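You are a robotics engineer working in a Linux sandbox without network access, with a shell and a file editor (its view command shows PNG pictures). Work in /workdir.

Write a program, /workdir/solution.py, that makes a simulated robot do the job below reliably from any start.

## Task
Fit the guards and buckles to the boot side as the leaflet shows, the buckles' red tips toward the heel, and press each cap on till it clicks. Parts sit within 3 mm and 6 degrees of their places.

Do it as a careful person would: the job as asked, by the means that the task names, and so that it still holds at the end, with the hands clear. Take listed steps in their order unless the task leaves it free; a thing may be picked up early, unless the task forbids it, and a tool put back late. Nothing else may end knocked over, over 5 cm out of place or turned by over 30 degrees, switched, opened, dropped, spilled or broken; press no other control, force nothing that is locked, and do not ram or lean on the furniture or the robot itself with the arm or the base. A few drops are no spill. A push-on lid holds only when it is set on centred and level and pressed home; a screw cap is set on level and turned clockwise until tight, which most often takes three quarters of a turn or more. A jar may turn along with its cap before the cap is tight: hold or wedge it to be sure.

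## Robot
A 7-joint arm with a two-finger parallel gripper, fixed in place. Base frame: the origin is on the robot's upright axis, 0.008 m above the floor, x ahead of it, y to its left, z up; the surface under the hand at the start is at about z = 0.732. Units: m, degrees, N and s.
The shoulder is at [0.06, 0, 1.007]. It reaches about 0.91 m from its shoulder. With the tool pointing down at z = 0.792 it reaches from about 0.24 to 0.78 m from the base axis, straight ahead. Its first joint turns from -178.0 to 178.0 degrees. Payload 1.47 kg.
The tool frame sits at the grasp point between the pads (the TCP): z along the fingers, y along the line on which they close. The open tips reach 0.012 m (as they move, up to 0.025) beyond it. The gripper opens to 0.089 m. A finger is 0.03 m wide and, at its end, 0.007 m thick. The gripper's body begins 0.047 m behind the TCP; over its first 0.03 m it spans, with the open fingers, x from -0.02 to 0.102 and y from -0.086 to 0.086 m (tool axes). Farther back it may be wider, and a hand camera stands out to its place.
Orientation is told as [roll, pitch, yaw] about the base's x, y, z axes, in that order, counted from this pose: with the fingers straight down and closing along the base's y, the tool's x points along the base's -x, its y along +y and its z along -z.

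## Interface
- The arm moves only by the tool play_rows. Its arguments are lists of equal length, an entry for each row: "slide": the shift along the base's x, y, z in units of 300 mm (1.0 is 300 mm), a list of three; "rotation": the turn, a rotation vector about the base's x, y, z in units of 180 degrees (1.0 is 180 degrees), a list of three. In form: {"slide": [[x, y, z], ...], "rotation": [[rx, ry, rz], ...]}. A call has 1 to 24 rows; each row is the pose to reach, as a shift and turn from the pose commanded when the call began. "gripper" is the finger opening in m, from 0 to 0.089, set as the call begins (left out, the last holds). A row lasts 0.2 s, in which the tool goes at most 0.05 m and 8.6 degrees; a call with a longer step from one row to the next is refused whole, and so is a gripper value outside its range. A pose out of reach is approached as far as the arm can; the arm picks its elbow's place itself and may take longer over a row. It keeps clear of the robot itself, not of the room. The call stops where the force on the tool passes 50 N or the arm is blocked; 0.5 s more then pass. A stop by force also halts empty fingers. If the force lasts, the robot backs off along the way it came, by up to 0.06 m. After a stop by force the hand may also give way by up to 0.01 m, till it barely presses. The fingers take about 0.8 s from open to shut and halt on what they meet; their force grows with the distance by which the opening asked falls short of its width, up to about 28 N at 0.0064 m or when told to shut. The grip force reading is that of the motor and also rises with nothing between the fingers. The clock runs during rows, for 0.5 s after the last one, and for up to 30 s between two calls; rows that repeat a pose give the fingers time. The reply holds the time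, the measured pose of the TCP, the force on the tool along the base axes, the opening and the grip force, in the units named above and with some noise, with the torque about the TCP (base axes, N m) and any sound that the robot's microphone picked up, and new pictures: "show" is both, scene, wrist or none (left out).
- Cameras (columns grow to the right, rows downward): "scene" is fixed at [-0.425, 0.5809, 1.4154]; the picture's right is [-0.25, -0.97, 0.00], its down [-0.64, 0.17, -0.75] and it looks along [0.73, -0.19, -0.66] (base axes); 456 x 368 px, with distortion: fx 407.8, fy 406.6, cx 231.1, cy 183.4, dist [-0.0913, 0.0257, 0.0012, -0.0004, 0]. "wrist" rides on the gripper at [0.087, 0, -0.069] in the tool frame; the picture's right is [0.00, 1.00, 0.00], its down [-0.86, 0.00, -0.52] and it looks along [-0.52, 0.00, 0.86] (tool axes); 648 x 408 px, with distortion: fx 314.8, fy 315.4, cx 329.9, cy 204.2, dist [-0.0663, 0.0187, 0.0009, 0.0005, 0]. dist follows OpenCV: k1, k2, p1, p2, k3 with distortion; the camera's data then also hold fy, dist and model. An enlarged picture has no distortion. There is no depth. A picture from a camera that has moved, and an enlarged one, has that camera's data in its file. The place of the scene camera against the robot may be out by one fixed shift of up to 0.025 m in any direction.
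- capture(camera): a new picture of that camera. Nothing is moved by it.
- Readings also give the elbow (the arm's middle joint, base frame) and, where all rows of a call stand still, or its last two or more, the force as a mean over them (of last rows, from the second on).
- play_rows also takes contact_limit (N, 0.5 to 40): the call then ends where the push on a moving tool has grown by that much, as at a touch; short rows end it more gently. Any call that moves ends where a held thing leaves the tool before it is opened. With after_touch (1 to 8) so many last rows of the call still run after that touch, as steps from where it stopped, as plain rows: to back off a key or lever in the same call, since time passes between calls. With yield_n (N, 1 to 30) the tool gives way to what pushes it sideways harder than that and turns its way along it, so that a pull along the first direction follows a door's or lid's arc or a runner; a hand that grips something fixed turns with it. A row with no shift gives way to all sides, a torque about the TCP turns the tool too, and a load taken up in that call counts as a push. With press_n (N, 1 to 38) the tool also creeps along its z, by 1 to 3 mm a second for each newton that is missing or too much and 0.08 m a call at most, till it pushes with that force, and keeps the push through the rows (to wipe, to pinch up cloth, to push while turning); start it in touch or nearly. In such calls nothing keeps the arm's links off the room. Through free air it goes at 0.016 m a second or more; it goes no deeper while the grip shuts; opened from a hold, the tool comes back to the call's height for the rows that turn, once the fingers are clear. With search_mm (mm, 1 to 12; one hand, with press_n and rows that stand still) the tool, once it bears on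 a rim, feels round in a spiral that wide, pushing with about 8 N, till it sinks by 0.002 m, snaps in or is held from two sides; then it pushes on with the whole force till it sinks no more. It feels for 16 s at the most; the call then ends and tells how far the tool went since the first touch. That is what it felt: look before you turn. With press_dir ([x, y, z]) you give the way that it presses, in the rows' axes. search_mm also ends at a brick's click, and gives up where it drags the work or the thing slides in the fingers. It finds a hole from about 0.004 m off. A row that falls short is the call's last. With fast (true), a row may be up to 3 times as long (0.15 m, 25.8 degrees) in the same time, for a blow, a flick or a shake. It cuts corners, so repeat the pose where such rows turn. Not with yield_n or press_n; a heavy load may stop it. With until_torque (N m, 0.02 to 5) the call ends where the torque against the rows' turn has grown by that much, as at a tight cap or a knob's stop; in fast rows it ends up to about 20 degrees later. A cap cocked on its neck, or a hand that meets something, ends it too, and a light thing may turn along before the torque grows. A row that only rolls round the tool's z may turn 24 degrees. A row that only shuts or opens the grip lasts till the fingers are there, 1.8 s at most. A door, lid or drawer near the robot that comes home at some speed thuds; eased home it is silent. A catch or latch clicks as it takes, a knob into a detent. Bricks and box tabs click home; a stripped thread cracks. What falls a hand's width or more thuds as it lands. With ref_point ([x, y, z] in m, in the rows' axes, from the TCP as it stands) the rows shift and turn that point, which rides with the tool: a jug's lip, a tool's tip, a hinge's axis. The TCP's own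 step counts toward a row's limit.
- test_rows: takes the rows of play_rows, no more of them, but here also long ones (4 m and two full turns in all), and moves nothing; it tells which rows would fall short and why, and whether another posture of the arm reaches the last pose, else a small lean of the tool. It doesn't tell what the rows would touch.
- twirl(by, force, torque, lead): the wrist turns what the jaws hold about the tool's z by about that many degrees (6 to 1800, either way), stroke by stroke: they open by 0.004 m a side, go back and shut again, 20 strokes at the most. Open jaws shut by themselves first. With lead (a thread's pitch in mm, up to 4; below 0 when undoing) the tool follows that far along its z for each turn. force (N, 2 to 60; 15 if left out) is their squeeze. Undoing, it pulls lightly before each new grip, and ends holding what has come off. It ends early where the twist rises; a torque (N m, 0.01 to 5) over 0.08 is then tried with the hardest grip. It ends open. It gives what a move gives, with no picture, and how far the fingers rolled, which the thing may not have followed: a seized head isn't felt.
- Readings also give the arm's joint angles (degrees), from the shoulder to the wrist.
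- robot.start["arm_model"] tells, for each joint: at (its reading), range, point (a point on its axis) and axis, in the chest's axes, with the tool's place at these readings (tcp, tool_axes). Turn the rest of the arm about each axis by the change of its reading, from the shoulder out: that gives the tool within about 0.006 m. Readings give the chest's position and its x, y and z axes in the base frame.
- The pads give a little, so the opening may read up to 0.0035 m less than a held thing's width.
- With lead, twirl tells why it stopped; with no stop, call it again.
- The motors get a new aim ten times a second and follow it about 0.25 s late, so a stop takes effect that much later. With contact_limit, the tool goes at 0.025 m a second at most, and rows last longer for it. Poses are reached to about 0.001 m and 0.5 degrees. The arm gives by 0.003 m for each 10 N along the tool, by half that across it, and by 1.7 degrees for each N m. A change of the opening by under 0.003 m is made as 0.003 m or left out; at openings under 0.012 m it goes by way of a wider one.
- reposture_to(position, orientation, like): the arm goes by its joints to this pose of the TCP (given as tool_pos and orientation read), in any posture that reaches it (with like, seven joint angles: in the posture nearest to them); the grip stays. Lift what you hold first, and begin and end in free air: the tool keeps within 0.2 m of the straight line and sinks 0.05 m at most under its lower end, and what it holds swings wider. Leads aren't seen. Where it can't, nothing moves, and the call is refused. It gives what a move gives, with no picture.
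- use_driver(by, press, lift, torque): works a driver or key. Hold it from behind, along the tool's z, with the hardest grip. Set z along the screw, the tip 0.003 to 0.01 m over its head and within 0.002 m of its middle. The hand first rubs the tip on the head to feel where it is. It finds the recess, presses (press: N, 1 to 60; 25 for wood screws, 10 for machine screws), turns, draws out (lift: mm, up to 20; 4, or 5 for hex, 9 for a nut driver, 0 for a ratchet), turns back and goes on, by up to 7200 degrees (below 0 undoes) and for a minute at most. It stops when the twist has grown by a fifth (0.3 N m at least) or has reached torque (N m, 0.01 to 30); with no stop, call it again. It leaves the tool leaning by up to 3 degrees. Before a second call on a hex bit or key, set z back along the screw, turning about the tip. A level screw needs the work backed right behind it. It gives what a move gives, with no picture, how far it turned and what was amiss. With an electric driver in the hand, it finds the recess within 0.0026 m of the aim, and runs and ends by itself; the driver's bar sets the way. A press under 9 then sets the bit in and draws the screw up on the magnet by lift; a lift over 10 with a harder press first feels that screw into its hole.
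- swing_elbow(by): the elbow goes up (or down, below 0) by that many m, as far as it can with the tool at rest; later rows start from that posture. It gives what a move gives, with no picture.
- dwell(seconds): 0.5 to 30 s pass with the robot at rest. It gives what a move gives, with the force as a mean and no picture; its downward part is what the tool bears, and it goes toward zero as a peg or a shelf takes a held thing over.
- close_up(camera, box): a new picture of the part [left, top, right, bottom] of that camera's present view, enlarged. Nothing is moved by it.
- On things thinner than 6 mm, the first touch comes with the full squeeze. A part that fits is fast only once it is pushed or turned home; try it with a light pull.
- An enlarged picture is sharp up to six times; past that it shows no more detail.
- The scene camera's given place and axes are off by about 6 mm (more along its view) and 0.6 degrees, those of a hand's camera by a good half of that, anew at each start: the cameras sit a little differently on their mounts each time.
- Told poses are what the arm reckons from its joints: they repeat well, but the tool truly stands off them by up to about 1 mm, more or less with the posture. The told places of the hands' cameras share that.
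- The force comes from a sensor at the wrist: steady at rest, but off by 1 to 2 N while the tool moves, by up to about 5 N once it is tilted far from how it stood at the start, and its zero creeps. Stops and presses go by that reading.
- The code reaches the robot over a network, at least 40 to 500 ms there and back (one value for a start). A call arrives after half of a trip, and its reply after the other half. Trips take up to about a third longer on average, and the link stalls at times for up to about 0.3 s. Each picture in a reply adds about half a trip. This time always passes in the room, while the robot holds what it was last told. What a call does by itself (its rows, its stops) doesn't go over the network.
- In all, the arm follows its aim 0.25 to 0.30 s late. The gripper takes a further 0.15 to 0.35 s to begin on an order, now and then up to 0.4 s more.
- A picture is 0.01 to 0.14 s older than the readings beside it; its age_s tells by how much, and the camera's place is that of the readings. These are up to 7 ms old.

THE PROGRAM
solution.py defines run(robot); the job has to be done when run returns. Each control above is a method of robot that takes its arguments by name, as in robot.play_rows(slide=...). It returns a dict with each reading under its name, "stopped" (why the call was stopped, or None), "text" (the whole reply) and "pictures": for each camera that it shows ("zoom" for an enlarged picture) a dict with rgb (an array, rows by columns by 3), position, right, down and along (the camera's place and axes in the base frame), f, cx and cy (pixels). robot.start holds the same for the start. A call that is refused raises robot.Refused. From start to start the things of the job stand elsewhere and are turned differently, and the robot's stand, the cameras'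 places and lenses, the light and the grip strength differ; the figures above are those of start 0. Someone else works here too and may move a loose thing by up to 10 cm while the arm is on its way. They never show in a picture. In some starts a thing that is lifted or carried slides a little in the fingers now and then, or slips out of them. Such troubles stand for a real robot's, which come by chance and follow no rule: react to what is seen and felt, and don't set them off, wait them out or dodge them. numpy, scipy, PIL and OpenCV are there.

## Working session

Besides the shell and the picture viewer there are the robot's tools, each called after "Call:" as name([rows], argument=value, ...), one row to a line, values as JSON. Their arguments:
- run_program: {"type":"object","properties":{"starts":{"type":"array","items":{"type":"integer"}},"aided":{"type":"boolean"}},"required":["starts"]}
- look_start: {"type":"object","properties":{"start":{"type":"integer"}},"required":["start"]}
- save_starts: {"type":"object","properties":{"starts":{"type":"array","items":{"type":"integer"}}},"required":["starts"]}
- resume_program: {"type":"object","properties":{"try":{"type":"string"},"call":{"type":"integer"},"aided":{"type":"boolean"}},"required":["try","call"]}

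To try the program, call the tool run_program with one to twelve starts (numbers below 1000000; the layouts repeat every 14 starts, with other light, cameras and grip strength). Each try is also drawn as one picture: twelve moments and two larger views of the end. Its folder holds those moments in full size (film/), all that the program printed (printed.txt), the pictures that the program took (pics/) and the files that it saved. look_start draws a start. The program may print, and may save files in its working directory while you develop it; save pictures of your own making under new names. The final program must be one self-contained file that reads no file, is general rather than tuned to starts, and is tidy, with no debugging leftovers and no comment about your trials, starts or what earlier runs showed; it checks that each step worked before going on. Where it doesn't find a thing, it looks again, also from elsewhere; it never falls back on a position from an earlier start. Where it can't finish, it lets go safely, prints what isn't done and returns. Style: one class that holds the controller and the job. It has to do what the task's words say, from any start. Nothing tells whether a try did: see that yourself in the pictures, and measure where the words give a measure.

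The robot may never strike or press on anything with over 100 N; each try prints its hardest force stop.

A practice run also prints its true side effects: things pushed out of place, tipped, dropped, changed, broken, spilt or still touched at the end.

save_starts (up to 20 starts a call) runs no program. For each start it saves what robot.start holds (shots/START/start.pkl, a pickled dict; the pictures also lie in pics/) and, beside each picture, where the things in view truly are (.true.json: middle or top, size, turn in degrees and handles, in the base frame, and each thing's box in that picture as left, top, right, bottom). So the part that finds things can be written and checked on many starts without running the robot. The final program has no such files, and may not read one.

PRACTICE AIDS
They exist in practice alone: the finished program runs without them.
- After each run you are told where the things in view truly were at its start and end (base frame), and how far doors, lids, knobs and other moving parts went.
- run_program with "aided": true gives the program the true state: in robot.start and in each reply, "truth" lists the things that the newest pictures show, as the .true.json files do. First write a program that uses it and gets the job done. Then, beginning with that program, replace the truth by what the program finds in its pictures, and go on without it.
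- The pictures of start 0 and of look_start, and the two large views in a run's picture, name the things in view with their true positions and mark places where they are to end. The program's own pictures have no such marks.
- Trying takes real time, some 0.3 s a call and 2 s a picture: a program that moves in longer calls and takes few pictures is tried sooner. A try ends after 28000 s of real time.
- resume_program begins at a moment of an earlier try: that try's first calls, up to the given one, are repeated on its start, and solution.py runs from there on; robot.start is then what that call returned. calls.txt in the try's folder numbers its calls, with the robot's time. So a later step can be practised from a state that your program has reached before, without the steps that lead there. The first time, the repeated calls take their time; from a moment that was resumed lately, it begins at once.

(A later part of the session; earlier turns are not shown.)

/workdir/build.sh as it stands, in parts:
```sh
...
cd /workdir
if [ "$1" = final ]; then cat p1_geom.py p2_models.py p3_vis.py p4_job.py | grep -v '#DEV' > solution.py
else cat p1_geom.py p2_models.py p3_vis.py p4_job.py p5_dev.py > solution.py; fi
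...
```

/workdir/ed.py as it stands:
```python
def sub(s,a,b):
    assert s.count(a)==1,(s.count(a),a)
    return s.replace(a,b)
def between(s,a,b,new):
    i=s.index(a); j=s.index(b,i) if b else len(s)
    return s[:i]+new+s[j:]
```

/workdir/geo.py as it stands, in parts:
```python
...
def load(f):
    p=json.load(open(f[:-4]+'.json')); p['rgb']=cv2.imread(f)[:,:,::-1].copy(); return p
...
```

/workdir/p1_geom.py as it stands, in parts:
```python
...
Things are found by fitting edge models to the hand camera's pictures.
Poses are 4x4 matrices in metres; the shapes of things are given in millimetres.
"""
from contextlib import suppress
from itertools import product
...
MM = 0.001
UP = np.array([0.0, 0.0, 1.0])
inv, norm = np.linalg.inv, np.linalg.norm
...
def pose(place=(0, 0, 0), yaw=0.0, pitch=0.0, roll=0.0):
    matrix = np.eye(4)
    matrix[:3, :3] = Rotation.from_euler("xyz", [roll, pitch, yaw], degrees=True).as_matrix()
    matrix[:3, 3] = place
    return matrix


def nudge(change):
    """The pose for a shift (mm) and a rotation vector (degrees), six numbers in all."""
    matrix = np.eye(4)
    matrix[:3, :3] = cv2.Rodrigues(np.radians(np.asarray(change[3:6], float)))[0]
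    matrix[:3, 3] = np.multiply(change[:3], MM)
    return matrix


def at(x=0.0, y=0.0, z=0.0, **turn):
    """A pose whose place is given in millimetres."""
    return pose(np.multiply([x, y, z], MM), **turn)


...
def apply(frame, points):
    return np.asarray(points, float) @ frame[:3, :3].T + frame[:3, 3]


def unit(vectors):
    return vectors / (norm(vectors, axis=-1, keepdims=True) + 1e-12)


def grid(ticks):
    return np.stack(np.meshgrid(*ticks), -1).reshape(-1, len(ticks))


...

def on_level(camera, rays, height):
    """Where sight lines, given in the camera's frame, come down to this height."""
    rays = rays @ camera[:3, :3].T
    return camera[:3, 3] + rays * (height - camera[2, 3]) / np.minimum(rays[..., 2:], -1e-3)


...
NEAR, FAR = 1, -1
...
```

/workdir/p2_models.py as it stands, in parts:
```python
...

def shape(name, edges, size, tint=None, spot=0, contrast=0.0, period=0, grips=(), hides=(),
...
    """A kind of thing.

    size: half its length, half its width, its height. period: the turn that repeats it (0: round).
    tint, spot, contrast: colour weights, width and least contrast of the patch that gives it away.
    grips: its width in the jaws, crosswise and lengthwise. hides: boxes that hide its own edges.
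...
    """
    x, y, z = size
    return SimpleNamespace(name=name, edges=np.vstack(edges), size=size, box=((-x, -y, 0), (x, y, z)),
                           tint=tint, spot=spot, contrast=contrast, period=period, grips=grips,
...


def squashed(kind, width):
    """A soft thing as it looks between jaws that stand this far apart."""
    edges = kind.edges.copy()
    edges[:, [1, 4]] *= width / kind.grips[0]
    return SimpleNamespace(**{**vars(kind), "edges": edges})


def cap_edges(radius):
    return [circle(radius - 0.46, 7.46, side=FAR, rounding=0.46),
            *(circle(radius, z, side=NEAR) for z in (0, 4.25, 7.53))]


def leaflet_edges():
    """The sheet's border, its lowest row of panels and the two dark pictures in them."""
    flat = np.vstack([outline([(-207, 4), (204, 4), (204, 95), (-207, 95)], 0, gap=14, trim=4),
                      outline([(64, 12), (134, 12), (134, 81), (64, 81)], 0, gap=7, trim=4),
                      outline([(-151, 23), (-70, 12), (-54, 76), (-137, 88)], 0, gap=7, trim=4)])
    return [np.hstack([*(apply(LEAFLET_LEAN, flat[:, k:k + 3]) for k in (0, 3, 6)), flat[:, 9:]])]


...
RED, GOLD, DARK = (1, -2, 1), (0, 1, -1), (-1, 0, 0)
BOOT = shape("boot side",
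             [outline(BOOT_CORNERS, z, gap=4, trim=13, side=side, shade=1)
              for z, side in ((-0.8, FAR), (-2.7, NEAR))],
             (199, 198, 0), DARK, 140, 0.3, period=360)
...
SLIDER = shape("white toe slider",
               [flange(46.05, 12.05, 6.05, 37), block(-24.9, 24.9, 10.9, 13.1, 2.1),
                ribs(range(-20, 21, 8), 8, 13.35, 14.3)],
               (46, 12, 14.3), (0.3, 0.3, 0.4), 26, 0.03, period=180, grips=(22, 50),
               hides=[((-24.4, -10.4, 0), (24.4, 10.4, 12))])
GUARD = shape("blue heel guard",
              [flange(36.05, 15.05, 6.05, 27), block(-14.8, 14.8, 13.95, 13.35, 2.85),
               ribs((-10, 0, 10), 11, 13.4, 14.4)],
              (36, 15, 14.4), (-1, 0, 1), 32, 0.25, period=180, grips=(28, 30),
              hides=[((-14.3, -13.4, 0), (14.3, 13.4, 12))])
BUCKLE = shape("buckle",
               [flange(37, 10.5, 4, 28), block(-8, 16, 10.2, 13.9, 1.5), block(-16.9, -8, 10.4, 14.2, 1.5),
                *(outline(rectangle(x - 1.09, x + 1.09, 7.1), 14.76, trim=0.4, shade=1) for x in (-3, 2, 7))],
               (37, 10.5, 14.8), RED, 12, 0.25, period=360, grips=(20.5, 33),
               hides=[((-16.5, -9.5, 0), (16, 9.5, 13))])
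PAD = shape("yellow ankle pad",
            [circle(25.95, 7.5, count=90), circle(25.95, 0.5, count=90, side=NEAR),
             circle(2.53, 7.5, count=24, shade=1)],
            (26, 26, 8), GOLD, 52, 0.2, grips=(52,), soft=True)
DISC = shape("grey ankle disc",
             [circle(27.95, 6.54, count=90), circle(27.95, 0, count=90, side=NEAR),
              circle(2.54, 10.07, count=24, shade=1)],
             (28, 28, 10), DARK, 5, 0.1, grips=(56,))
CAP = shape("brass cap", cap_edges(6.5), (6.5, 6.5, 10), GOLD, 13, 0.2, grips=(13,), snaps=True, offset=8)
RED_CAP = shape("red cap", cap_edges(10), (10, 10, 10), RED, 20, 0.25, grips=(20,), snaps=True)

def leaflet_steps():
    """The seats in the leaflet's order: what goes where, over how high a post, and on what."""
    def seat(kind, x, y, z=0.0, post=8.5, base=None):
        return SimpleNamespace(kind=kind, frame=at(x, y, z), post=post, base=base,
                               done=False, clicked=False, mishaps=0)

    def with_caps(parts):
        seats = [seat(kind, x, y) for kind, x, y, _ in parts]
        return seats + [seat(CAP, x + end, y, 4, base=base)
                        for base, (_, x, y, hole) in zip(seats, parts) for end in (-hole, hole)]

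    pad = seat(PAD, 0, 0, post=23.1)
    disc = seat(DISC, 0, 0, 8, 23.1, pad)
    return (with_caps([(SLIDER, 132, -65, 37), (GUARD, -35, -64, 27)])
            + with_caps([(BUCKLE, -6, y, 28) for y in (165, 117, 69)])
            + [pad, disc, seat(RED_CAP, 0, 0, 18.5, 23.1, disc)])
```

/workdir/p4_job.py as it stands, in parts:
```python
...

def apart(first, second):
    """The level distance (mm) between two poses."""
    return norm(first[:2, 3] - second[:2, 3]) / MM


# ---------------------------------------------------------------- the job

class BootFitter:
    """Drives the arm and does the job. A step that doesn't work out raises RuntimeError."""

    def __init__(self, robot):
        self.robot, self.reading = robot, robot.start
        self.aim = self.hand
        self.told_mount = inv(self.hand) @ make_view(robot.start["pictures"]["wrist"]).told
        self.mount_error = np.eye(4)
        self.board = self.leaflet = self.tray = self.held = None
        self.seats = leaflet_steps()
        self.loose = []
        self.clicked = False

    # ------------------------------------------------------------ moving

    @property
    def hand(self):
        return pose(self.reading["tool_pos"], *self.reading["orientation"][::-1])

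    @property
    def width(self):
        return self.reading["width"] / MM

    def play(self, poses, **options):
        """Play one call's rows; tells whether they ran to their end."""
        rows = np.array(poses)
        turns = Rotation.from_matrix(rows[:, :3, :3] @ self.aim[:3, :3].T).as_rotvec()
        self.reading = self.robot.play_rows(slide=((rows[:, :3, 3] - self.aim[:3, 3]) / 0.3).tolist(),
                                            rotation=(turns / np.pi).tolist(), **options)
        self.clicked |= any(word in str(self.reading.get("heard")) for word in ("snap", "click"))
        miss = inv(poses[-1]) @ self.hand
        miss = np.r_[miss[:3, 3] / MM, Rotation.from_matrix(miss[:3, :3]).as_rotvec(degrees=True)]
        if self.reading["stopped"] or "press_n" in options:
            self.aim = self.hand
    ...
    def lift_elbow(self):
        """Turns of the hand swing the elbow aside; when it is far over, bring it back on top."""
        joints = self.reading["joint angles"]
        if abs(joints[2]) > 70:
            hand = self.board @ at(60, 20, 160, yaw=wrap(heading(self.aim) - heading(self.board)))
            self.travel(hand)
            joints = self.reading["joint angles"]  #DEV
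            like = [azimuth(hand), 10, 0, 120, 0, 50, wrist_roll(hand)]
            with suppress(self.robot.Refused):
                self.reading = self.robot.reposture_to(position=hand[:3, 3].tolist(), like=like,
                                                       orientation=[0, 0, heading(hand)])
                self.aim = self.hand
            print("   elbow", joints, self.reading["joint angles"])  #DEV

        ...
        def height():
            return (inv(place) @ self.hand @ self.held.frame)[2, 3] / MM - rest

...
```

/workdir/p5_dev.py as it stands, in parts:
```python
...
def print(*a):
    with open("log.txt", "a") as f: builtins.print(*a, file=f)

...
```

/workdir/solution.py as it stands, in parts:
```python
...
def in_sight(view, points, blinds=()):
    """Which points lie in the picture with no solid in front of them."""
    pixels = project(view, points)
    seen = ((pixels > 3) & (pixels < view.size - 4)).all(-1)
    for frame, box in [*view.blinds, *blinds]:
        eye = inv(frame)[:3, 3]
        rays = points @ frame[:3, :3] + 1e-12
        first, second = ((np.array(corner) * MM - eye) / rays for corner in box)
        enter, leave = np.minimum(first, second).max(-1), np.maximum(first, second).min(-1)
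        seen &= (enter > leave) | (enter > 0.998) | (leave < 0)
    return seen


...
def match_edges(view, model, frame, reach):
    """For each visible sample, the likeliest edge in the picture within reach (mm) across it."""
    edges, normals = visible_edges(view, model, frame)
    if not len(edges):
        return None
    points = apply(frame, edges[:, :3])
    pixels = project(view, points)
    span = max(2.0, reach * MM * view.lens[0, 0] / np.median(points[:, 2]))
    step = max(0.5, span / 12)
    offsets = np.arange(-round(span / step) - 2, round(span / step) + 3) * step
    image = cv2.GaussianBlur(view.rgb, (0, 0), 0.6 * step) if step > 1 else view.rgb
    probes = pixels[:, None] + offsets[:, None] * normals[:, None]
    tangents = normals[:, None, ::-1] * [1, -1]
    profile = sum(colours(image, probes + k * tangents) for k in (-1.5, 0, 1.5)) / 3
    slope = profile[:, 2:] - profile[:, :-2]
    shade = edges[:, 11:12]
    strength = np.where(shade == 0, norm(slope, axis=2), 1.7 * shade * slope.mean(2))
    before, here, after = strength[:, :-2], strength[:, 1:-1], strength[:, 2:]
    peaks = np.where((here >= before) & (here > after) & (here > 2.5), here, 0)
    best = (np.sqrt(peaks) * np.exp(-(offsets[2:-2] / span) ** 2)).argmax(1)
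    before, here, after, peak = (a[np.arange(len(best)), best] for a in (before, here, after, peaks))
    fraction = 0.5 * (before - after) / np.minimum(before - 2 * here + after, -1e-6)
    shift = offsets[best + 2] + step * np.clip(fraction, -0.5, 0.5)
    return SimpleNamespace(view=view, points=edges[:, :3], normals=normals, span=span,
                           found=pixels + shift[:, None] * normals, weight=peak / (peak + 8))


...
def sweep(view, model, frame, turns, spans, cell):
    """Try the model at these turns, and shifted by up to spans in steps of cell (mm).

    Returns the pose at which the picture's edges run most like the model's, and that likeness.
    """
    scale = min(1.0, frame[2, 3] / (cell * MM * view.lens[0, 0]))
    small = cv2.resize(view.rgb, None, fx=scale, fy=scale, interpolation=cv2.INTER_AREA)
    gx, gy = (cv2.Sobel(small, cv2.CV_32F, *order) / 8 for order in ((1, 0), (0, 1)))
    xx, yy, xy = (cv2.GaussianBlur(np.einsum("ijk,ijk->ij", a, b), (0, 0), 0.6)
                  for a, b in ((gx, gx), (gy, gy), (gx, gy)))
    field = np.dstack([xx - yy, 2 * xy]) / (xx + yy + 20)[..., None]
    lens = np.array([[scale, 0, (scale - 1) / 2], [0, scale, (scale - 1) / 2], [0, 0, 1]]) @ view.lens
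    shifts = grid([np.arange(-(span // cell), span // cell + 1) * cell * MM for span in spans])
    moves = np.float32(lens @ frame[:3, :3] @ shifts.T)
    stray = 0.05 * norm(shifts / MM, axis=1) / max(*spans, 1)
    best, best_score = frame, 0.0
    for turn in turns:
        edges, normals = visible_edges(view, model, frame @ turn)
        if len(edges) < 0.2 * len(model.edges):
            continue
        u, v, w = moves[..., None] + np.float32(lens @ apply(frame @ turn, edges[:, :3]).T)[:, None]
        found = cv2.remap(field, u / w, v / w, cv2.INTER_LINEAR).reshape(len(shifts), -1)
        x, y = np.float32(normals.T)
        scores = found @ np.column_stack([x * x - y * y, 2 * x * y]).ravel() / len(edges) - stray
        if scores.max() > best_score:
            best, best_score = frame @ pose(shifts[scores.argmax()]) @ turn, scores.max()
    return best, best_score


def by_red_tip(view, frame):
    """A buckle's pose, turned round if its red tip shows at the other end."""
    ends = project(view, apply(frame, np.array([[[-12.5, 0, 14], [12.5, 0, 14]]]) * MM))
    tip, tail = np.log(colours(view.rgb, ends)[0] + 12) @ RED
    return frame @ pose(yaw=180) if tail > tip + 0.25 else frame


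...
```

```bash
cd /workdir && cat > pr.py <<'E'
import glob,re,sys
for f in sorted(glob.glob(f'runs/{sys.argv[1]}*/log.txt')):
    out=[];cur=[]
    for l in open(f):
        if l.startswith('   press'):
            z=float(l[l.index('[')+1:l.index(']')].split()[2]); cur.append(f"{z:.1f}"+('*' if 'snap' in l else ''))
        elif cur and 'dwell' not in l: out.append('/'.join(cur)); cur=[]
    print(f[5:-8],' '.join(out))
E
python3 pr.py 018
```

```text
018_start0 0.7/-0.5* -0.5* -0.0* 0.8/-0.5* -0.4* -0.4*
018_start1 -0.4* -0.4* -0.5* 0.6* -0.7* -0.3* -0.3* 0.7* -0.5* 0.4/0.3 -0.5*
018_start10 0.2* -0.1* 0.2* -0.1* 0.2* 1.1/0.3* -0.1* -0.0* 0.1*
018_start11 -0.6* 0.7/-0.4* -0.5* 0.7/-0.4* 0.6* -0.3* -0.2* -0.5* -0.2* -0.7* -0.2*
018_start12 -0.1* -0.2* -0.0* 0.9/-0.4* -0.2* 0.5/0.7 -0.2* 0.8/-0.3* -0.1* -0.3* -0.3*
018_start2 0.9* 1.0* 0.7* 0.9* 1.9/0.7* 1.6/0.5* 0.5* 1.6/1.7 0.5* 1.6/0.4* 1.0*
018_start3 -0.4* -0.0* -0.4* -0.4* -0.6* -0.5* 0.6/-0.7* -0.6* -0.6* 0.3/-0.8* 0.1*
018_start4 0.3* 0.5* -0.5* -0.7* -0.6* -0.6* -0.8* -0.6* -0.8* -0.8* -0.7*
018_start5 -0.4* 0.1* -0.3* -0.7* 0.8/-0.6* -0.3* -0.6* -0.2* -0.2* -0.8* 0.9*
018_start6 -0.7/-1.9* -1.3* -1.8* -1.2* -1.6* -0.6/-2.4* -1.9* -1.7* -1.9* -1.9* -0.3*
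018_start8 
018_start9 -0.4* -0.3* -0.2* -0.6* -0.2* -0.5* -0.3* 0.0* 1.0/-0.3* -0.4* 0.3*
```

```bash
cd /workdir && for s in 8 10 0; do echo "### $s"; grep -v "board boot" runs/018_start$s/log.txt | sed -n '/STOP/,$p' | sed 's/share 0.00 //' | python3 -c "
import sys,re
n=0
for l in sys.stdin:
    m=re.search(r': at \[\s*(\S+)\s+(\S+)\s+(\S+?)\s*\]',l)
    if m and not(-110<float(m[1])<220): continue
    if l.startswith(('==','not done')): continue
    print(l[:125].rstrip()); n+=1
    if n>(24 if $s==0 else 11): break
"; done
```

```text
### 8
   STOP 56.8 stopped in row 10: the held thing left the tool; the commanded pose is now the measured one 12.8 None [132.3  -6
the white toe slider slipped out of the fingers; looking again
  [38] sight blue heel guard: at [179.2 245.7 -18. ] -0.0 d [ 1.4 20.2  0. ] [-0.  0. -0.] score 0.38 n 0
  [38] measure blue heel guard: at [179.4 247.7 -18. ] 3.6 d [0.2 2.  0. ] [-0.  -0.2  3.6] score 0.04 n 168
  [39] sight white toe slider: at [124.4 -70.2  -0. ] 5.0 d [-25.8  -5.5   0. ] [-0.  0.  5.] score 0.34 n 344
  [39] sight white toe slider: at [ 93.1 -72.7  -0. ] -0.0 d [12.9 -0.  -0. ] [-0.  0. -0.] score 0.33 n 345
  [39] sight white toe slider: at [200.9 -84.5   0. ] 80.0 d [ 9.2 -0.   0. ] [-0. -0. 80.] score 0.32 n 178
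  [43] sight white toe slider: at [-101.1  -49.1   -3. ] 95.0 d [ 0.  -5.5  0. ] [-0.  0. 95.] score 0.40 n 376
  [43] measure white toe slider: at [-100.6  -46.9   -2.9] 90.1 d [0.1 0.4 0.1] [ 1.2 -0.1  0.2] score 0.06 n 343
  [44] sight white toe slider: at [ -98.2 -171.   -18. ] -0.0 d [-9.2 -3.7  0. ] [-0.  0. -0.] score 0.35 n 291
  [44] measure white toe slider: at [ -96.6 -172.5  -18.2] 0.1 d [-0.2 -0.4 -0.2] [-0.2 -0.4  0.3] score 0.04 n 332
  [45] sight white toe slider: at [145.9 -65.1   0. ] 10.0 d [-3.7 -0.   0. ] [ 0.  0. 10.] score 0.32 n 354
### 10
   STOP 184.9 stopped in row 15: the held thing left the tool; the commanded pose is now the measured one 4.1000000000000005
the brass cap slipped out of the fingers; looking again
  [61] sight brass cap: at [ 57.2 -99.6  -3. ] -0.0 d [ 0.  -1.2 -0. ] [ 0.  0. -0.] score 0.61 n 93
  [61] measure brass cap: at [ 58.1 -99.4  -3. ] 0.0 d [0.4 1.1 0. ] [ 0.1 -0.2  0. ] score 0.26 n 94
  [62] sight brass cap: at [-102.2 -103.1  -18. ] -0.0 d [4.8 2.4 0. ] [ 0.  0. -0.] score 0.29 n 63
  [65] sight brass cap: at [  57.4 -101.    -3. ] -0.0 d [-0.  -2.4  0. ] [ 0.  0. -0.] score 0.65 n 94
  [65] measure brass cap: at [  57.2 -100.9   -3. ] 0.0 d [-0.6 -0.2 -0. ] [ 0.3 -0.1  0. ] score 0.25 n 94
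  [66] sight brass cap: at [210.2 200.1  -3. ] -0.0 d [-4.8 -2.4  0. ] [ 0.  0. -0.] score 0.41 n 94
  [66] measure brass cap: at [211.1 202.   -3. ] -0.0 d [-0.7 -0.1  0. ] [ 0.1 -0.1 -0. ] score 0.06 n 93
  [67] sight brass cap: at [  57.6 -100.7   -3. ] -0.0 d [-2.4 -2.4  0. ] [ 0. -0. -0.] score 0.66 n 94
  [67] measure brass cap: at [  57.9 -100.4   -3. ] -0.0 d [ 0.1  0.4 -0. ] [ 0.2 -0.1 -0. ] score 0.22 n 94
  [68] sight brass cap: at [209.1 200.6  -3. ] -0.0 d [-6.  -1.2  0. ] [ 0. -0. -0.] score 0.33 n 94
### 0
   STOP 492.4 stopped in row 17: the held thing left the tool; the commanded pose is now the measured one 3.8 None [-42.98 11
the brass cap slipped out of the fingers; looking again
  [94] sight brass cap: at [-100.9 -100.8   -3. ] -0.0 d [ 6.  6. -0.] [-0. -0. -0.] score 0.36 n 94
  [94] measure brass cap: at [-100.  -102.4   -3. ] -0.0 d [ 0.7 -0.2 -0. ] [-0.4 -0.1 -0. ] score 0.06 n 94
  [95] sight brass cap: at [-84.  -14.9  -3. ] -0.0 d [-0.   3.6  0. ] [-0.  0. -0.] score 0.37 n 47
  [95] measure brass cap: at [-84.3 -14.7  -3. ] -0.0 d [-0.1  0.3 -0. ] [ 0. -0. -0.] score 0.07 n 46
  [96] sight brass cap: at [209.5 200.   -3. ] -0.0 d [-4.8 -2.4  0. ] [-0.  0. -0.] score 0.37 n 94
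  [96] measure brass cap: at [210.9 202.   -3. ] -0.0 d [0.3 0.2 0. ] [ 0.  -0.1 -0. ] score 0.06 n 94
  [97] sight brass cap: at [209.9 200.2  -3. ] 0.0 d [-4.8 -2.4 -0. ] [-0.  0.  0.] score 0.30 n 93
survey 529.1 6 ['brass cap']
  [97] measure buckle: at [ -5.8 117.2   1. ] 0.1 d [0.2 0.2 1. ] [-0.1 -0.1  0.1] score 0.54 n 281
pick brass cap 534.5 [-30.     0.03  -0.01] 27 True -13.8
   down [ 0.47 -0.33 -0.21] [36.0, 26.3, -16.1, 120.4, 12.5, 34.9, -98.4] None
   width 12.8 [-0.9, -0.3, 0.4]
  [99] measure brass cap: at [-33.3 117.7  35.3] 0.0 d [ 0.9  0.1 -0.5] [-0.   0.1  0. ] score 0.71 n 64
   held [  8.5    0.14 -26.8 ] 0.0 12.8
   in [-0.15  0.58  9.78] [-1.1, -0.8, 1.6] [69.2, 37.8, -0.5, 93.6, 0.2, 48.9, -71.0] stopped in row 4: the force on the too
   search [-0.37  0.98  9.45] [-1.0, -1.7, 5.2]
  [101] measure brass cap: at [-34.5 117.7  15.3] 0.1 d [-0.4 -0.1  1.8] [-0.1 -2.1  0. ] score 0.48 n 64
   held [  8.12   0.02 -24.95] 2.1 12.8
   seated [-0.75  0.85 11.29]
   dwell [-1.47 -0.6  -2.03 -0.2  -0.1  -0.6 ] [-1.38 -0.39 -2.03] [68.1, 35.9, 0.9, 93.3, -0.8, 50.8, -69.7]
  [102] measure brass cap: at [-33.6 117.2  36.6] -0.1 d [ 0.2  0.2 -0.3] [-0.1  0.2 -0. ] score 0.65 n 64
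   held [  8.32   0.27 -25.23] 1.9 12.8
   in [0.11 0.31 9.73] [-0.9, -0.5, 1.4] [66.3, 37.1, 2.2, 95.4, 0.4, 46.7, -71.7] stopped in row 4: the force on the tool
```

```bash
cd /workdir && cat > tl.py <<'E'
import cv2,sys,numpy as np
T=[]
for a in sys.argv[1:]:
    r,ns=a.split(':')
    for n in map(int,ns.split(',')):
        im=cv2.imread(f'runs/{r}/tiles{n//30}.jpg'); k=n%30
        T.append(im[k//5*204:k//5*204+204,k%5*324:k%5*324+324])
c=min(4,len(T)); T+=[T[0]*0]*(-len(T)%c)
cv2.imwrite('m.png',np.vstack([np.hstack(T[i:i+c]) for i in range(0,len(T),c)]))
E
grep "measure white\|pick\|down\|width" runs/018_start8/log.txt | sed 's/share 0.00 //' | awk '!/score 0.0/' | cut -c1-130 | sed -n 5,20p; grep "measure brass" runs/018_start10/log.txt | grep " 5[0-9]\.[0-9]* *-\(9\|10\)" | sed 's/share 0.00 //' | cut -c1-120 | tail -7; python3 tl.py 018_start10:61,65,67 018_start0:97,99,101 018_start8:$(grep "measure white" runs/018_start8/log.txt | awk '!/score 0.0/' | sed -n 3,4p | grep -o "^  \[[0-9]*" | tr -d ' [' | paste -sd,)
```

```text
   width 22.0 [0.1, 0.1, -0.1]
  [45] measure white toe slider: at [116.9 -70.5   0.1] 5.1 d [-1.4 -0.   0. ] [ 0.5  1.7 -0.1] score 0.28 n 343
pick white toe slider 87.1 [5.13 0.03 0.06] 36 True -13.9
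  [46] measure white toe slider: at [122.5 -68.4   2.3] 3.5 d [5.7 1.6 2.4] [ 4.8  2.4 -1.6] score 0.51 n 361
   down [-0.65 -0.58 -0.04] [51.7, 2.7, 1.3, 147.0, -0.1, 30.3, -85.1] None
   width 24.0 [0.0, 0.0, 0.0]
  [61] measure white toe slider: at [137.8 -70.5   0.6] 6.1 d [ 0.1 -0.3  0.6] [ 0.  -0.2 -5. ] score 0.15 n 344
  [82] measure white toe slider: at [137.7 -70.4   0.6] 5.8 d [-0.1 -0.3  0.6] [ 0.1  0.3 -5.8] score 0.16 n 344
  [88] measure white toe slider: at [117.2 -70.9   0.1] 5.0 d [-0.8  0.1  0.1] [0.4 1.6 0. ] score 0.30 n 343
pick white toe slider 168.0 [4.99 0.03 0.06] 36 True -13.9
  [135] measure brass cap: at [ 57.9 -99.5  -3. ] -0.0 d [0.2 1.2 0. ] [-0.4  0.4  0. ] score 0.30 n 96
  [137] measure brass cap: at [  57.7 -100.3   -3.2] -0.0 d [-0.2 -0.9 -0.2] [-0.  -0.1 -0. ] score 0.10 n 94
  [141] measure brass cap: at [ 57.9 -99.5  -3. ] 0.0 d [0.3 1.  0. ] [-0.1  0.2  0. ] score 0.25 n 96
  [142] measure brass cap: at [  57.1 -101.    -3. ] 0.0 d [-0.6 -0.5 -0. ] [-0.   0.1 -0. ] score 0.25 n 94
  [145] measure brass cap: at [  57.9 -100.7   -3. ] 0.0 d [0.5 0.1 0. ] [-0.3  0.2  0. ] score 0.19 n 96
  [151] measure brass cap: at [ 58.  -99.7  -3. ] 0.0 d [0.4 1.  0. ] [0.  0.4 0. ] score 0.29 n 96
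  [153] measure brass cap: at [  54.9 -100.    -2.9] -0.0 d [-3.1 -0.3  0. ] [-0.  -0.4 -0. ] score 0.15 n 94
```

View /workdir/m.png

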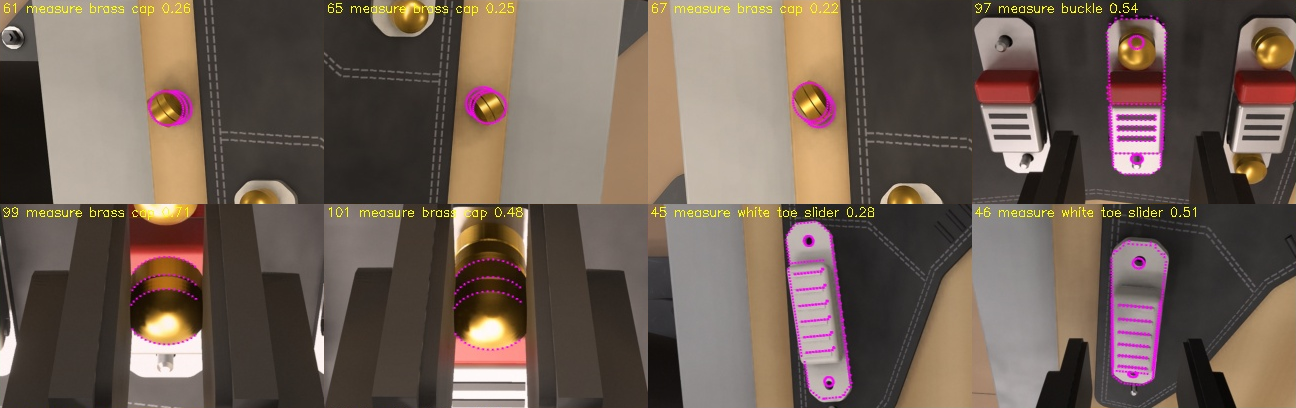

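```bash
cd /workdir && mkdir -p old/v018 && cp p?_*.py old/v018/ && python3 - <<'E'
from ed import *
s=open('p1_geom.py').read()
s=between(s,"def on_level",None,'''def apart(first, second):
    """The level distance (mm) between two poses."""
    return norm(first[:2, 3] - second[:2, 3]) / MM


def gap(points, solid):
    """The least distance (mm) from the points to a solid; below zero where they enter it."""
    frame, box = solid
    beyond = np.abs(apply(inv(frame), points) / MM - np.mean(box, 0)) - np.ptp(box, axis=0) / 2
    return (norm(np.maximum(beyond, 0), axis=-1) + np.minimum(beyond.max(-1), 0)).min()


# ---------------------------------------------------------------- edge models
# An edge sample is a row: point, tangent, outward normal, rounding, shows, shade.
# shows: when it can be seen, by whether the thing's top and the wall beside it face the camera.
# shade: +1 if the picture gets lighter along the normal, -1 if darker, 0 if either.

TOP, UNDER, WALL = 0b1100, 0b0011, 0b1010
RIM, FOOT, SKYLINE = TOP | WALL, UNDER | WALL, TOP ^ WALL


def samples(points, tangents, shows=TOP, rounding=0.0, shade=0):
    tangents = np.broadcast_to(unit(tangents), points.shape)
    extra = np.tile([rounding * MM, shows, shade], (len(points), 1))
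    return np.hstack([points * MM, tangents, np.cross(tangents, UP), extra])


def line(start, end, z, spacing=1.5, trim=0.5, **style):
    start, end = np.array([*start, z], float), np.array([*end, z], float)
    length = norm(end - start)
    along = np.linspace(trim, length - trim, max(2, round((length - 2 * trim) / spacing)))
    return samples(start + np.outer(along / length, end - start), end - start, **style)


def outline(corners, z, **style):
    """The sides of a polygon whose corners run anticlockwise."""
    return np.vstack([line(a, b, z, **style) for a, b in zip(corners, np.roll(corners, -1, 0))])


def circle(radius, z, x=0, count=48, **style):
    angles = (np.arange(count) + 0.5) * 2 * np.pi / count
    spokes = np.column_stack([np.cos(angles), np.sin(angles), np.zeros(count)])
    return samples([x, 0, z] + radius * spokes, np.cross(UP, spokes), **style)


def rectangle(x0, x1, half_width):
    return [(x0, -half_width), (x1, -half_width), (x1, half_width), (x0, half_width)]


def flange(x, y, cut, hole):
    """A 3 mm plate, reaching x and y each way, with cut corners and a hole near each end."""
    half = [(x - cut, -y), (x, cut - y), (x, y - cut), (x - cut, y)]
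    corners = np.vstack([half, np.negative(half)])
    return np.vstack([outline(corners, 3, trim=1.3, shows=RIM),
                      outline(corners, 0, spacing=4, trim=1.3, shows=FOOT),
                      *(circle(2.55, z, end, count=24, shows=shows)
                        for end in (-hole, hole) for z, shows in ((3, TOP), (0, UNDER)))])


def ribs(places, half_width, foot, top):
    return np.vstack([outline(rectangle(x - 1.14, x + 1.14, half_width), z,
                              trim=1, shows=TOP & WALL, shade=shade)
                      for x in places for z, shade in ((top, -1), (foot, 1))])


def block(x0, x1, half_width, top, rounding):
    """The skyline of a block with rounded edges."""
    core = rectangle(x0 + rounding, x1 - rounding, half_width - rounding)
    return outline(core, top - rounding, rounding=rounding, shows=SKYLINE)


''')
s=sub(s,"the shapes of things are given in millimetres.\n","the shapes of things are given in millimetres.\nA solid is a pair: a pose and a box (two opposite corners, mm).\n")
open('p1_geom.py','w').write(s)

s=open('p2_models.py').read()
s=between(s,"def shape(","def squashed",'''def shape(name, edges, size, tint=None, spot=0, contrast=0.0, period=0, grips=(), hides=(),
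          snaps=False, offset=0, soft=False):
    """A kind of thing.

    size: half its length, half its width, its height. period: the turn that repeats it (0: round).
    tint, spot, contrast: colour weights, width and least contrast of the patch that gives it away.
    grips: its width in the jaws, crosswise and lengthwise. hides: boxes that hide its own edges.
    offset: how far from the fingers' middle it is held. soft: it squashes in them.
    """
    x, y, z = size
    boxes, core = [((-x, -y, 0), (x, y, z))], at(z=5)
    if len(grips) == 2:
        across, along = np.divide(grips, 2)
        boxes, core = [((-along, -across, 0), (along, across, z)), ((-x, -y, 0), (x, y, 3))], at(z=9)
        hides = [((0.5 - along, 0.6 - across, 1), (along - 0.5, across - 0.6, z - 2.2)),
                 ((6 - x, 0.5 - y, 0.5), (x - 6, y - 0.5, 2.5))]
    return SimpleNamespace(name=name, edges=np.vstack(edges), size=size, boxes=boxes, core=core,
                           tint=tint, spot=spot, contrast=contrast, period=period, grips=grips,
                           hides=hides, snaps=snaps, offset=offset, soft=soft)


def solids_of(things):
    return [(thing.frame, box) for thing in things for box in thing.kind.boxes]


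''')
s=between(s,"def cap_edges","def leaflet_edges",'''def cap(name, radius, tint, contrast, offset):
    edges = [circle(radius - 0.46, 7.46, shows=SKYLINE & TOP, rounding=0.46),
             circle(radius, 7.53, shows=WALL), circle(radius, 4.25, shows=WALL),
             circle(radius, 0, shows=FOOT), circle(2.55, 0, count=24, shows=UNDER)]
    dome = 0.55 * radius
    return shape(name, edges, (radius, radius, 10), tint, 2 * radius, contrast, grips=(2 * radius,),
                 hides=[((-dome, -dome, 1), (dome, dome, 9))], snaps=True, offset=offset)


''')
s=between(s,'CAP = shape("brass','\n\ndef leaflet_steps','CAP = cap("brass cap", 6.5, GOLD, 0.2, offset=8)\nRED_CAP = cap("red cap", 10, RED, 0.25, offset=0)\n')
import re
s=re.sub(r",\n +hides=\[\(\(-[0-9].*\)\]\)",")",s)
s=s.replace("gap=","spacing=").replace("side=side","shows=shows").replace("for z, side in","for z, shows in").replace("side=NEAR","shows=FOOT").replace("FAR","SKYLINE").replace("NEAR","WALL")
s=s.replace("7.5, count=90)","7.5, count=90, shows=RIM)").replace("6.54, count=90)","6.54, count=90, shows=RIM)")
s=between(s,"def leaflet_steps",None,'''def leaflet_steps(board):
    """The seats in the leaflet's order: what goes where, over how high a post, and on what."""
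    def seat(kind, x, y, z=0.0, post=8.5, base=None):
        return SimpleNamespace(kind=kind, frame=board @ at(x, y, z), post=post - z, base=base,
                               name=f"the {kind.name} at ({x}, {y}) mm from the ankle",
                               done=False, clicked=False, mishaps=0)

    def with_caps(parts):
        seats = [seat(kind, x, y) for kind, x, y, _ in parts]
        return seats + [seat(CAP, x + end, y, 4, base=base)
                        for base, (_, x, y, hole) in zip(seats, parts) for end in (-hole, hole)]

    pad = seat(PAD, 0, 0, post=23.1)
    disc = seat(DISC, 0, 0, 8, 23.1, pad)
    return (with_caps([(SLIDER, 132, -65, 37), (GUARD, -35, -64, 27)])
            + with_caps([(BUCKLE, -6, y, 28) for y in (165, 117, 69)])
            + [pad, disc, seat(RED_CAP, 0, 0, 18.5, 23.1, disc)])


''')
open('p2_models.py','w').write(s)
E
cat > p3_vis.py <<'E'
# ---------------------------------------------------------------- vision

def lens_of(picture):
    return np.array([[picture["f"], 0, picture["cx"]],
                     [0, picture.get("fy", picture["f"]), picture["cy"]], [0, 0, 1]])


def make_view(picture, mount_error):
    """An undistorted picture with its camera's pose, as told and as corrected."""
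    left, _, right = np.linalg.svd(np.array([picture[k] for k in ("right", "down", "along")]).T)
    told = pose(picture["position"])
    told[:3, :3] = left @ right
    lens = lens_of(picture)
    rgb = cv2.GaussianBlur(np.asarray(picture["rgb"], np.float32), (0, 0), 0.6)
    if "dist" in picture:
        rgb = cv2.undistort(rgb, lens, np.array(picture["dist"], float))
    return SimpleNamespace(rgb=rgb, told=told, camera=told @ mount_error, lens=lens,
                           size=np.array(rgb.shape[1::-1]), blinds=[])


def project(view, points):
    scaled = apply(inv(view.camera), points) @ view.lens.T
    return scaled[..., :2] / np.maximum(scaled[..., 2:], 1e-4)


def on_level(view, pixel, height):
    """The point at this height that shows at a pixel."""
    ray = view.camera[:3, :3] @ inv(view.lens) @ [*pixel, 1]
    return view.camera[:3, 3] + ray * (height - view.camera[2, 3]) / min(ray[2], -1e-3)


def pixels_per_mm(view, points):
    return MM * view.lens[0, 0] / np.median(apply(inv(view.camera), points)[..., 2])


def colours(image, pixels):
    return cv2.remap(image, np.float32(pixels), None, cv2.INTER_LINEAR, borderMode=cv2.BORDER_REPLICATE)


def in_sight(view, points, blinds=()):
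    """Which points lie in the picture with no solid in front of them."""
    pixels = project(view, points)
    seen = ((pixels > 3) & (pixels < view.size - 4)).all(-1)
    for frame, box in [*view.blinds, *blinds]:
        eye = apply(inv(frame), view.camera[:3, 3])
        rays = apply(inv(frame), points) - eye + 1e-12
        first, second = ((np.array(corner) * MM - eye) / rays for corner in box)
        enter, leave = np.minimum(first, second).max(-1), np.maximum(first, second).min(-1)
        seen &= (enter > leave) | (enter > 0.998) | (leave < 0)
    return seen


def visible_edges(view, kind, frame):
    """The edge samples that show when a thing has this pose, and their normals in the picture."""
    edges = kind.edges.copy()
    to_eye = unit(apply(inv(frame), view.camera[:3, 3]) - edges[:, :3])
    facing = 2 * (to_eye[:, 2] > 0) + ((to_eye * edges[:, 6:9]).sum(1) > 0)
    across = unit(np.cross(edges[:, 3:6], to_eye))
    across *= np.sign((across * edges[:, 6:9]).sum(1, keepdims=True))
    edges[:, :3] += across * edges[:, 9:10]
    edges[:, 6:9] = across
    edges = edges[(edges[:, 10].astype(int) >> facing) % 2 == 1]
    edges = edges[in_sight(view, apply(frame, edges[:, :3]), [(frame, box) for box in kind.hides])]
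    pixels, ahead, outside = (project(view, apply(frame, edges[:, :3] + 1e-5 * step))
                              for step in (0, edges[:, 3:6], edges[:, 6:9]))
    normals = unit(ahead - pixels)[:, ::-1] * [1, -1]
    return edges, normals * np.sign((normals * (outside - pixels)).sum(1, keepdims=True))


def match_edges(view, kind, frame, reach):
    """For each visible sample, the likeliest edge in the picture within reach (mm) across it."""
    edges, normals = visible_edges(view, kind, frame)
    if not len(edges):
        return None
    points = apply(frame, edges[:, :3])
    pixels = project(view, points)
    span = max(2.0, reach * pixels_per_mm(view, points))
    step = max(0.5, span / 12)
    offsets = np.arange(-round(span / step) - 2, round(span / step) + 3) * step
    image = cv2.GaussianBlur(view.rgb, (0, 0), 0.6 * step) if step > 1 else view.rgb
    probes = pixels[:, None] + offsets[:, None] * normals[:, None]
    tangents = normals[:, None, ::-1] * [1, -1]
    profile = sum(colours(image, probes + k * tangents) for k in (-1.5, 0, 1.5)) / 3
    slope = profile[:, 2:] - profile[:, :-2]
    shade = edges[:, 11:12]
    strength = np.where(shade == 0, norm(slope, axis=2), 1.7 * shade * slope.mean(2))
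    before, here, after = strength[:, :-2], strength[:, 1:-1], strength[:, 2:]
    peaks = np.where((here >= before) & (here > after) & (here > 2.5), here, 0)
    best = (np.sqrt(peaks) * np.exp(-(offsets[2:-2] / span) ** 2)).argmax(1)
    before, here, after, peak = (a[np.arange(len(best)), best] for a in (before, here, after, peaks))
    fraction = 0.5 * (before - after) / np.minimum(before - 2 * here + after, -1e-6)
    shift = offsets[best + 2] + step * np.clip(fraction, -0.5, 0.5)
    return SimpleNamespace(view=view, points=edges[:, :3], normals=normals, span=span,
                           found=pixels + shift[:, None] * normals, weight=peak / (peak + 8))


def fit(views, kind, placed, spread, reaches):
    """Fit numbers, spread about zero, so that placed(numbers, view) lays a thing on its edges.

    Returns the numbers and the share of the visible samples that lie on an edge.
    """
    def errors(scaled):
        return np.concatenate([
            ((project(m.view, apply(placed(scaled * spread, m.view), m.points)) - m.found)
             * m.normals).sum(1) / (0.2 * m.span) for m in matches])

    scaled, prior = np.zeros(len(spread)), np.eye(len(spread))
    for reach in reaches:
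        matches = [match_edges(view, kind, placed(scaled * spread, view), reach) for view in views]
        matches = [m for m in matches if m]
        if sum(len(m.points) for m in matches) < 12:
            return scaled * spread, 0.0
        trust = np.concatenate([m.weight for m in matches])
        error = errors(scaled)
        slopes = np.column_stack([(errors(scaled + 1e-3 * d) - error) / 1e-3 for d in prior])
        for softness in (3, 2, 1, 1, 1):
            weighted = slopes.T * trust / (1 + (error / softness) ** 2)
            scaled = scaled - np.linalg.solve(weighted @ slopes + prior, weighted @ error + scaled)
            error = errors(scaled)
    return scaled * spread, np.mean((np.abs(error) < 2) & (trust > 0))


def refine(views, kind, frame, spread, reaches):
    """Settle a thing's pose, which is good to about spread (mm and degrees, in its own axes)."""
    change, share = fit(views, kind, lambda x, _: frame @ nudge(x), spread, reaches)
    return frame @ nudge(change), share


def edge_directions(view, scale):
    """The shrunk picture's edge directions, as vectors of twice their angle, and its projection."""
    small = cv2.resize(view.rgb, None, fx=scale, fy=scale, interpolation=cv2.INTER_AREA)
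    gx, gy = (cv2.Sobel(small, cv2.CV_32F, *order) / 8 for order in ((1, 0), (0, 1)))
    xx, yy, xy = (cv2.GaussianBlur(np.einsum("ijk,ijk->ij", a, b), (0, 0), 0.6)
                  for a, b in ((gx, gx), (gy, gy), (gx, gy)))
    shrink = np.array([[scale, 0, (scale - 1) / 2], [0, scale, (scale - 1) / 2], [0, 0, 1]])
    return (np.dstack([xx - yy, 2 * xy]) / (xx + yy + 20)[..., None],
            shrink @ view.lens @ inv(view.camera)[:3])


def sweep(views, kind, seeds, spans, cell):
    """Shift each seed pose by up to spans (level and upward) in steps of cell, all in mm.

    Gives for each the pose at which the pictures' edges run most like the thing's, and that
    likeness, the best first.
    """
    fields = [edge_directions(view, 1 / np.clip(cell * pixels_per_mm(view, seeds[0][:3, 3]), 1, 40))
              for view in views]
    level, upward = (np.arange(-(span // cell), span // cell + 1) * cell * MM for span in spans)
    shifts = grid([level, level, upward])
    stray = 0.05 * norm(shifts / MM, axis=1) / max(*spans, 1)
    results = []
    for seed in seeds:
        total, count = 0, 0
        for view, (field, projection) in zip(views, fields):
            edges, normals = visible_edges(view, kind, seed)
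            if len(edges):
                u, v, w = (np.float32(projection[:, :3] @ shifts.T)[..., None]
                           + np.float32(apply(projection @ seed, edges[:, :3]).T)[:, None])
                found = cv2.remap(field, u / w, v / w, cv2.INTER_LINEAR).reshape(len(shifts), -1)
                x, y = np.float32(normals.T)
                total += found @ np.column_stack([x * x - y * y, 2 * x * y]).ravel()
                count += len(edges)
        scores = total / max(count, 0.2 * len(kind.edges) * len(views)) - stray
        results.append((pose(shifts[scores.argmax()]) @ seed, scores.max()))
    return sorted(results, key=lambda result: -result[1])


def turned(frame, kind, step):
    return [frame @ pose(yaw=yaw) for yaw in range(0, max(kind.period, 1), step)]


def tumbled(point, kind):
    """All the ways in which a thing may lie after a fall, with its core at this point."""
    if kind.period:
        turns = product(range(0, 180, 6), (-24, -12, 0, 12, 24), range(-100, 101, 20))
    else:
        turns = [(yaw, tilt, 0) for tilt in range(0, 181 if kind.snaps else 61, 12)
                 for yaw in np.linspace(0, 360, 1 + int(30 * np.sin(np.radians(tilt))), False)]
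    return [pose(point, *turn) @ inv(kind.core) for turn in turns]


def by_red_tip(views, frame):
    """A buckle's pose, turned round if its red tip shows at the other end."""
    ends = apply(frame, np.array([[[-12.5, 0, 13], [12.5, 0, 13]]]) * MM)
    tip, tail = np.mean([np.log(colours(v.rgb, project(v, ends))[0] + 12) @ RED for v in views], 0)
    return frame @ pose(yaw=180) if tail > tip + 0.25 else frame


def locate(views, kind, seeds, spans, spread, enough=0.5):
    """Sweep and refine the seeds in order till one fits well enough; the best pose and its merit."""
    cell = 0.7 if kind.size[0] > 12 else 0.25
    best, best_merit = seeds[0], 0.0
    for seed in seeds:
        found, _ = sweep(views, kind, [seed], spans, cell)[0]
        if kind is BUCKLE:
            found = by_red_tip(views, found)
        found, share = refine(views, kind, found, spread, np.multiply(cell, (2.4, 1.6, 1, 0.7, 0.5)))
        merit = share * sweep(views, kind, [found], (0, 0), 0.6 * cell)[0][1]
        if merit > 1.05 * best_merit:
            best, best_merit = found, merit
        if merit > enough:
            break
    return best, best_merit


def blobs(view, kind, depth):
    """The pixels of the spots that stand out in a thing's tint and size, the plainest first."""
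    size = kind.spot * MM * view.lens[0, 0] / depth
    tint = cv2.GaussianBlur(np.log(view.rgb + 12) @ np.float32(kind.tint), (0, 0), 1)
    tint = cv2.morphologyEx(tint, cv2.MORPH_TOPHAT, np.ones((2 * round(0.8 * size) + 5,) * 2))
    tint = cv2.GaussianBlur(tint, (0, 0), size / 4)
    peaks = tint == cv2.dilate(tint, np.ones((2 * round(0.6 * size) + 5,) * 2))
    rows, columns = np.nonzero(peaks & (tint > kind.contrast))
    return np.column_stack([columns, rows])[np.argsort(-tint[rows, columns])]


E
python3 -c "
import pickle; s=pickle.load(open('/workdir/shots/0/start.pkl','rb')); print([j['range'] for j in s['arm_model']['joints']] if 'joints' in s['arm_model'] else str(s['arm_model'])[:600])"
```

```text
{'at': [27.95, -4.76, -0.37, 119.34, -0.03, 65.42, -152.4], 'range': [[-175.0, 175.0], [-116.0, 118.0], [-175.0, 175.0], [-3.0, 181.0], [-175.0, 175.0], [-95.0, 178.0], [-175.0, 175.0]], 'point': [[0.06, 0.0, 0.0], [0.06, 0.0, 0.0], [0.0385, -0.0114, 0.292], [0.0849, 0.0128, 0.2963], [0.3895, 0.172, 0.2244], [0.3895, 0.172, 0.2244], [0.4569, 0.2072, 0.1274]], 'axis': [[0.0, 0.0, 1.0], [-0.4687, 0.8834, 0.0], [-0.0733, -0.0389, 0.9966], [-0.4629, 0.8864, 0.0005], [0.806, 0.4212, -0.4159], [-0.4631, 0.8863, 0.0], [0.0001, 0.0001, -1.0]], 'slides': [False, False, False, False, False, False, False
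```

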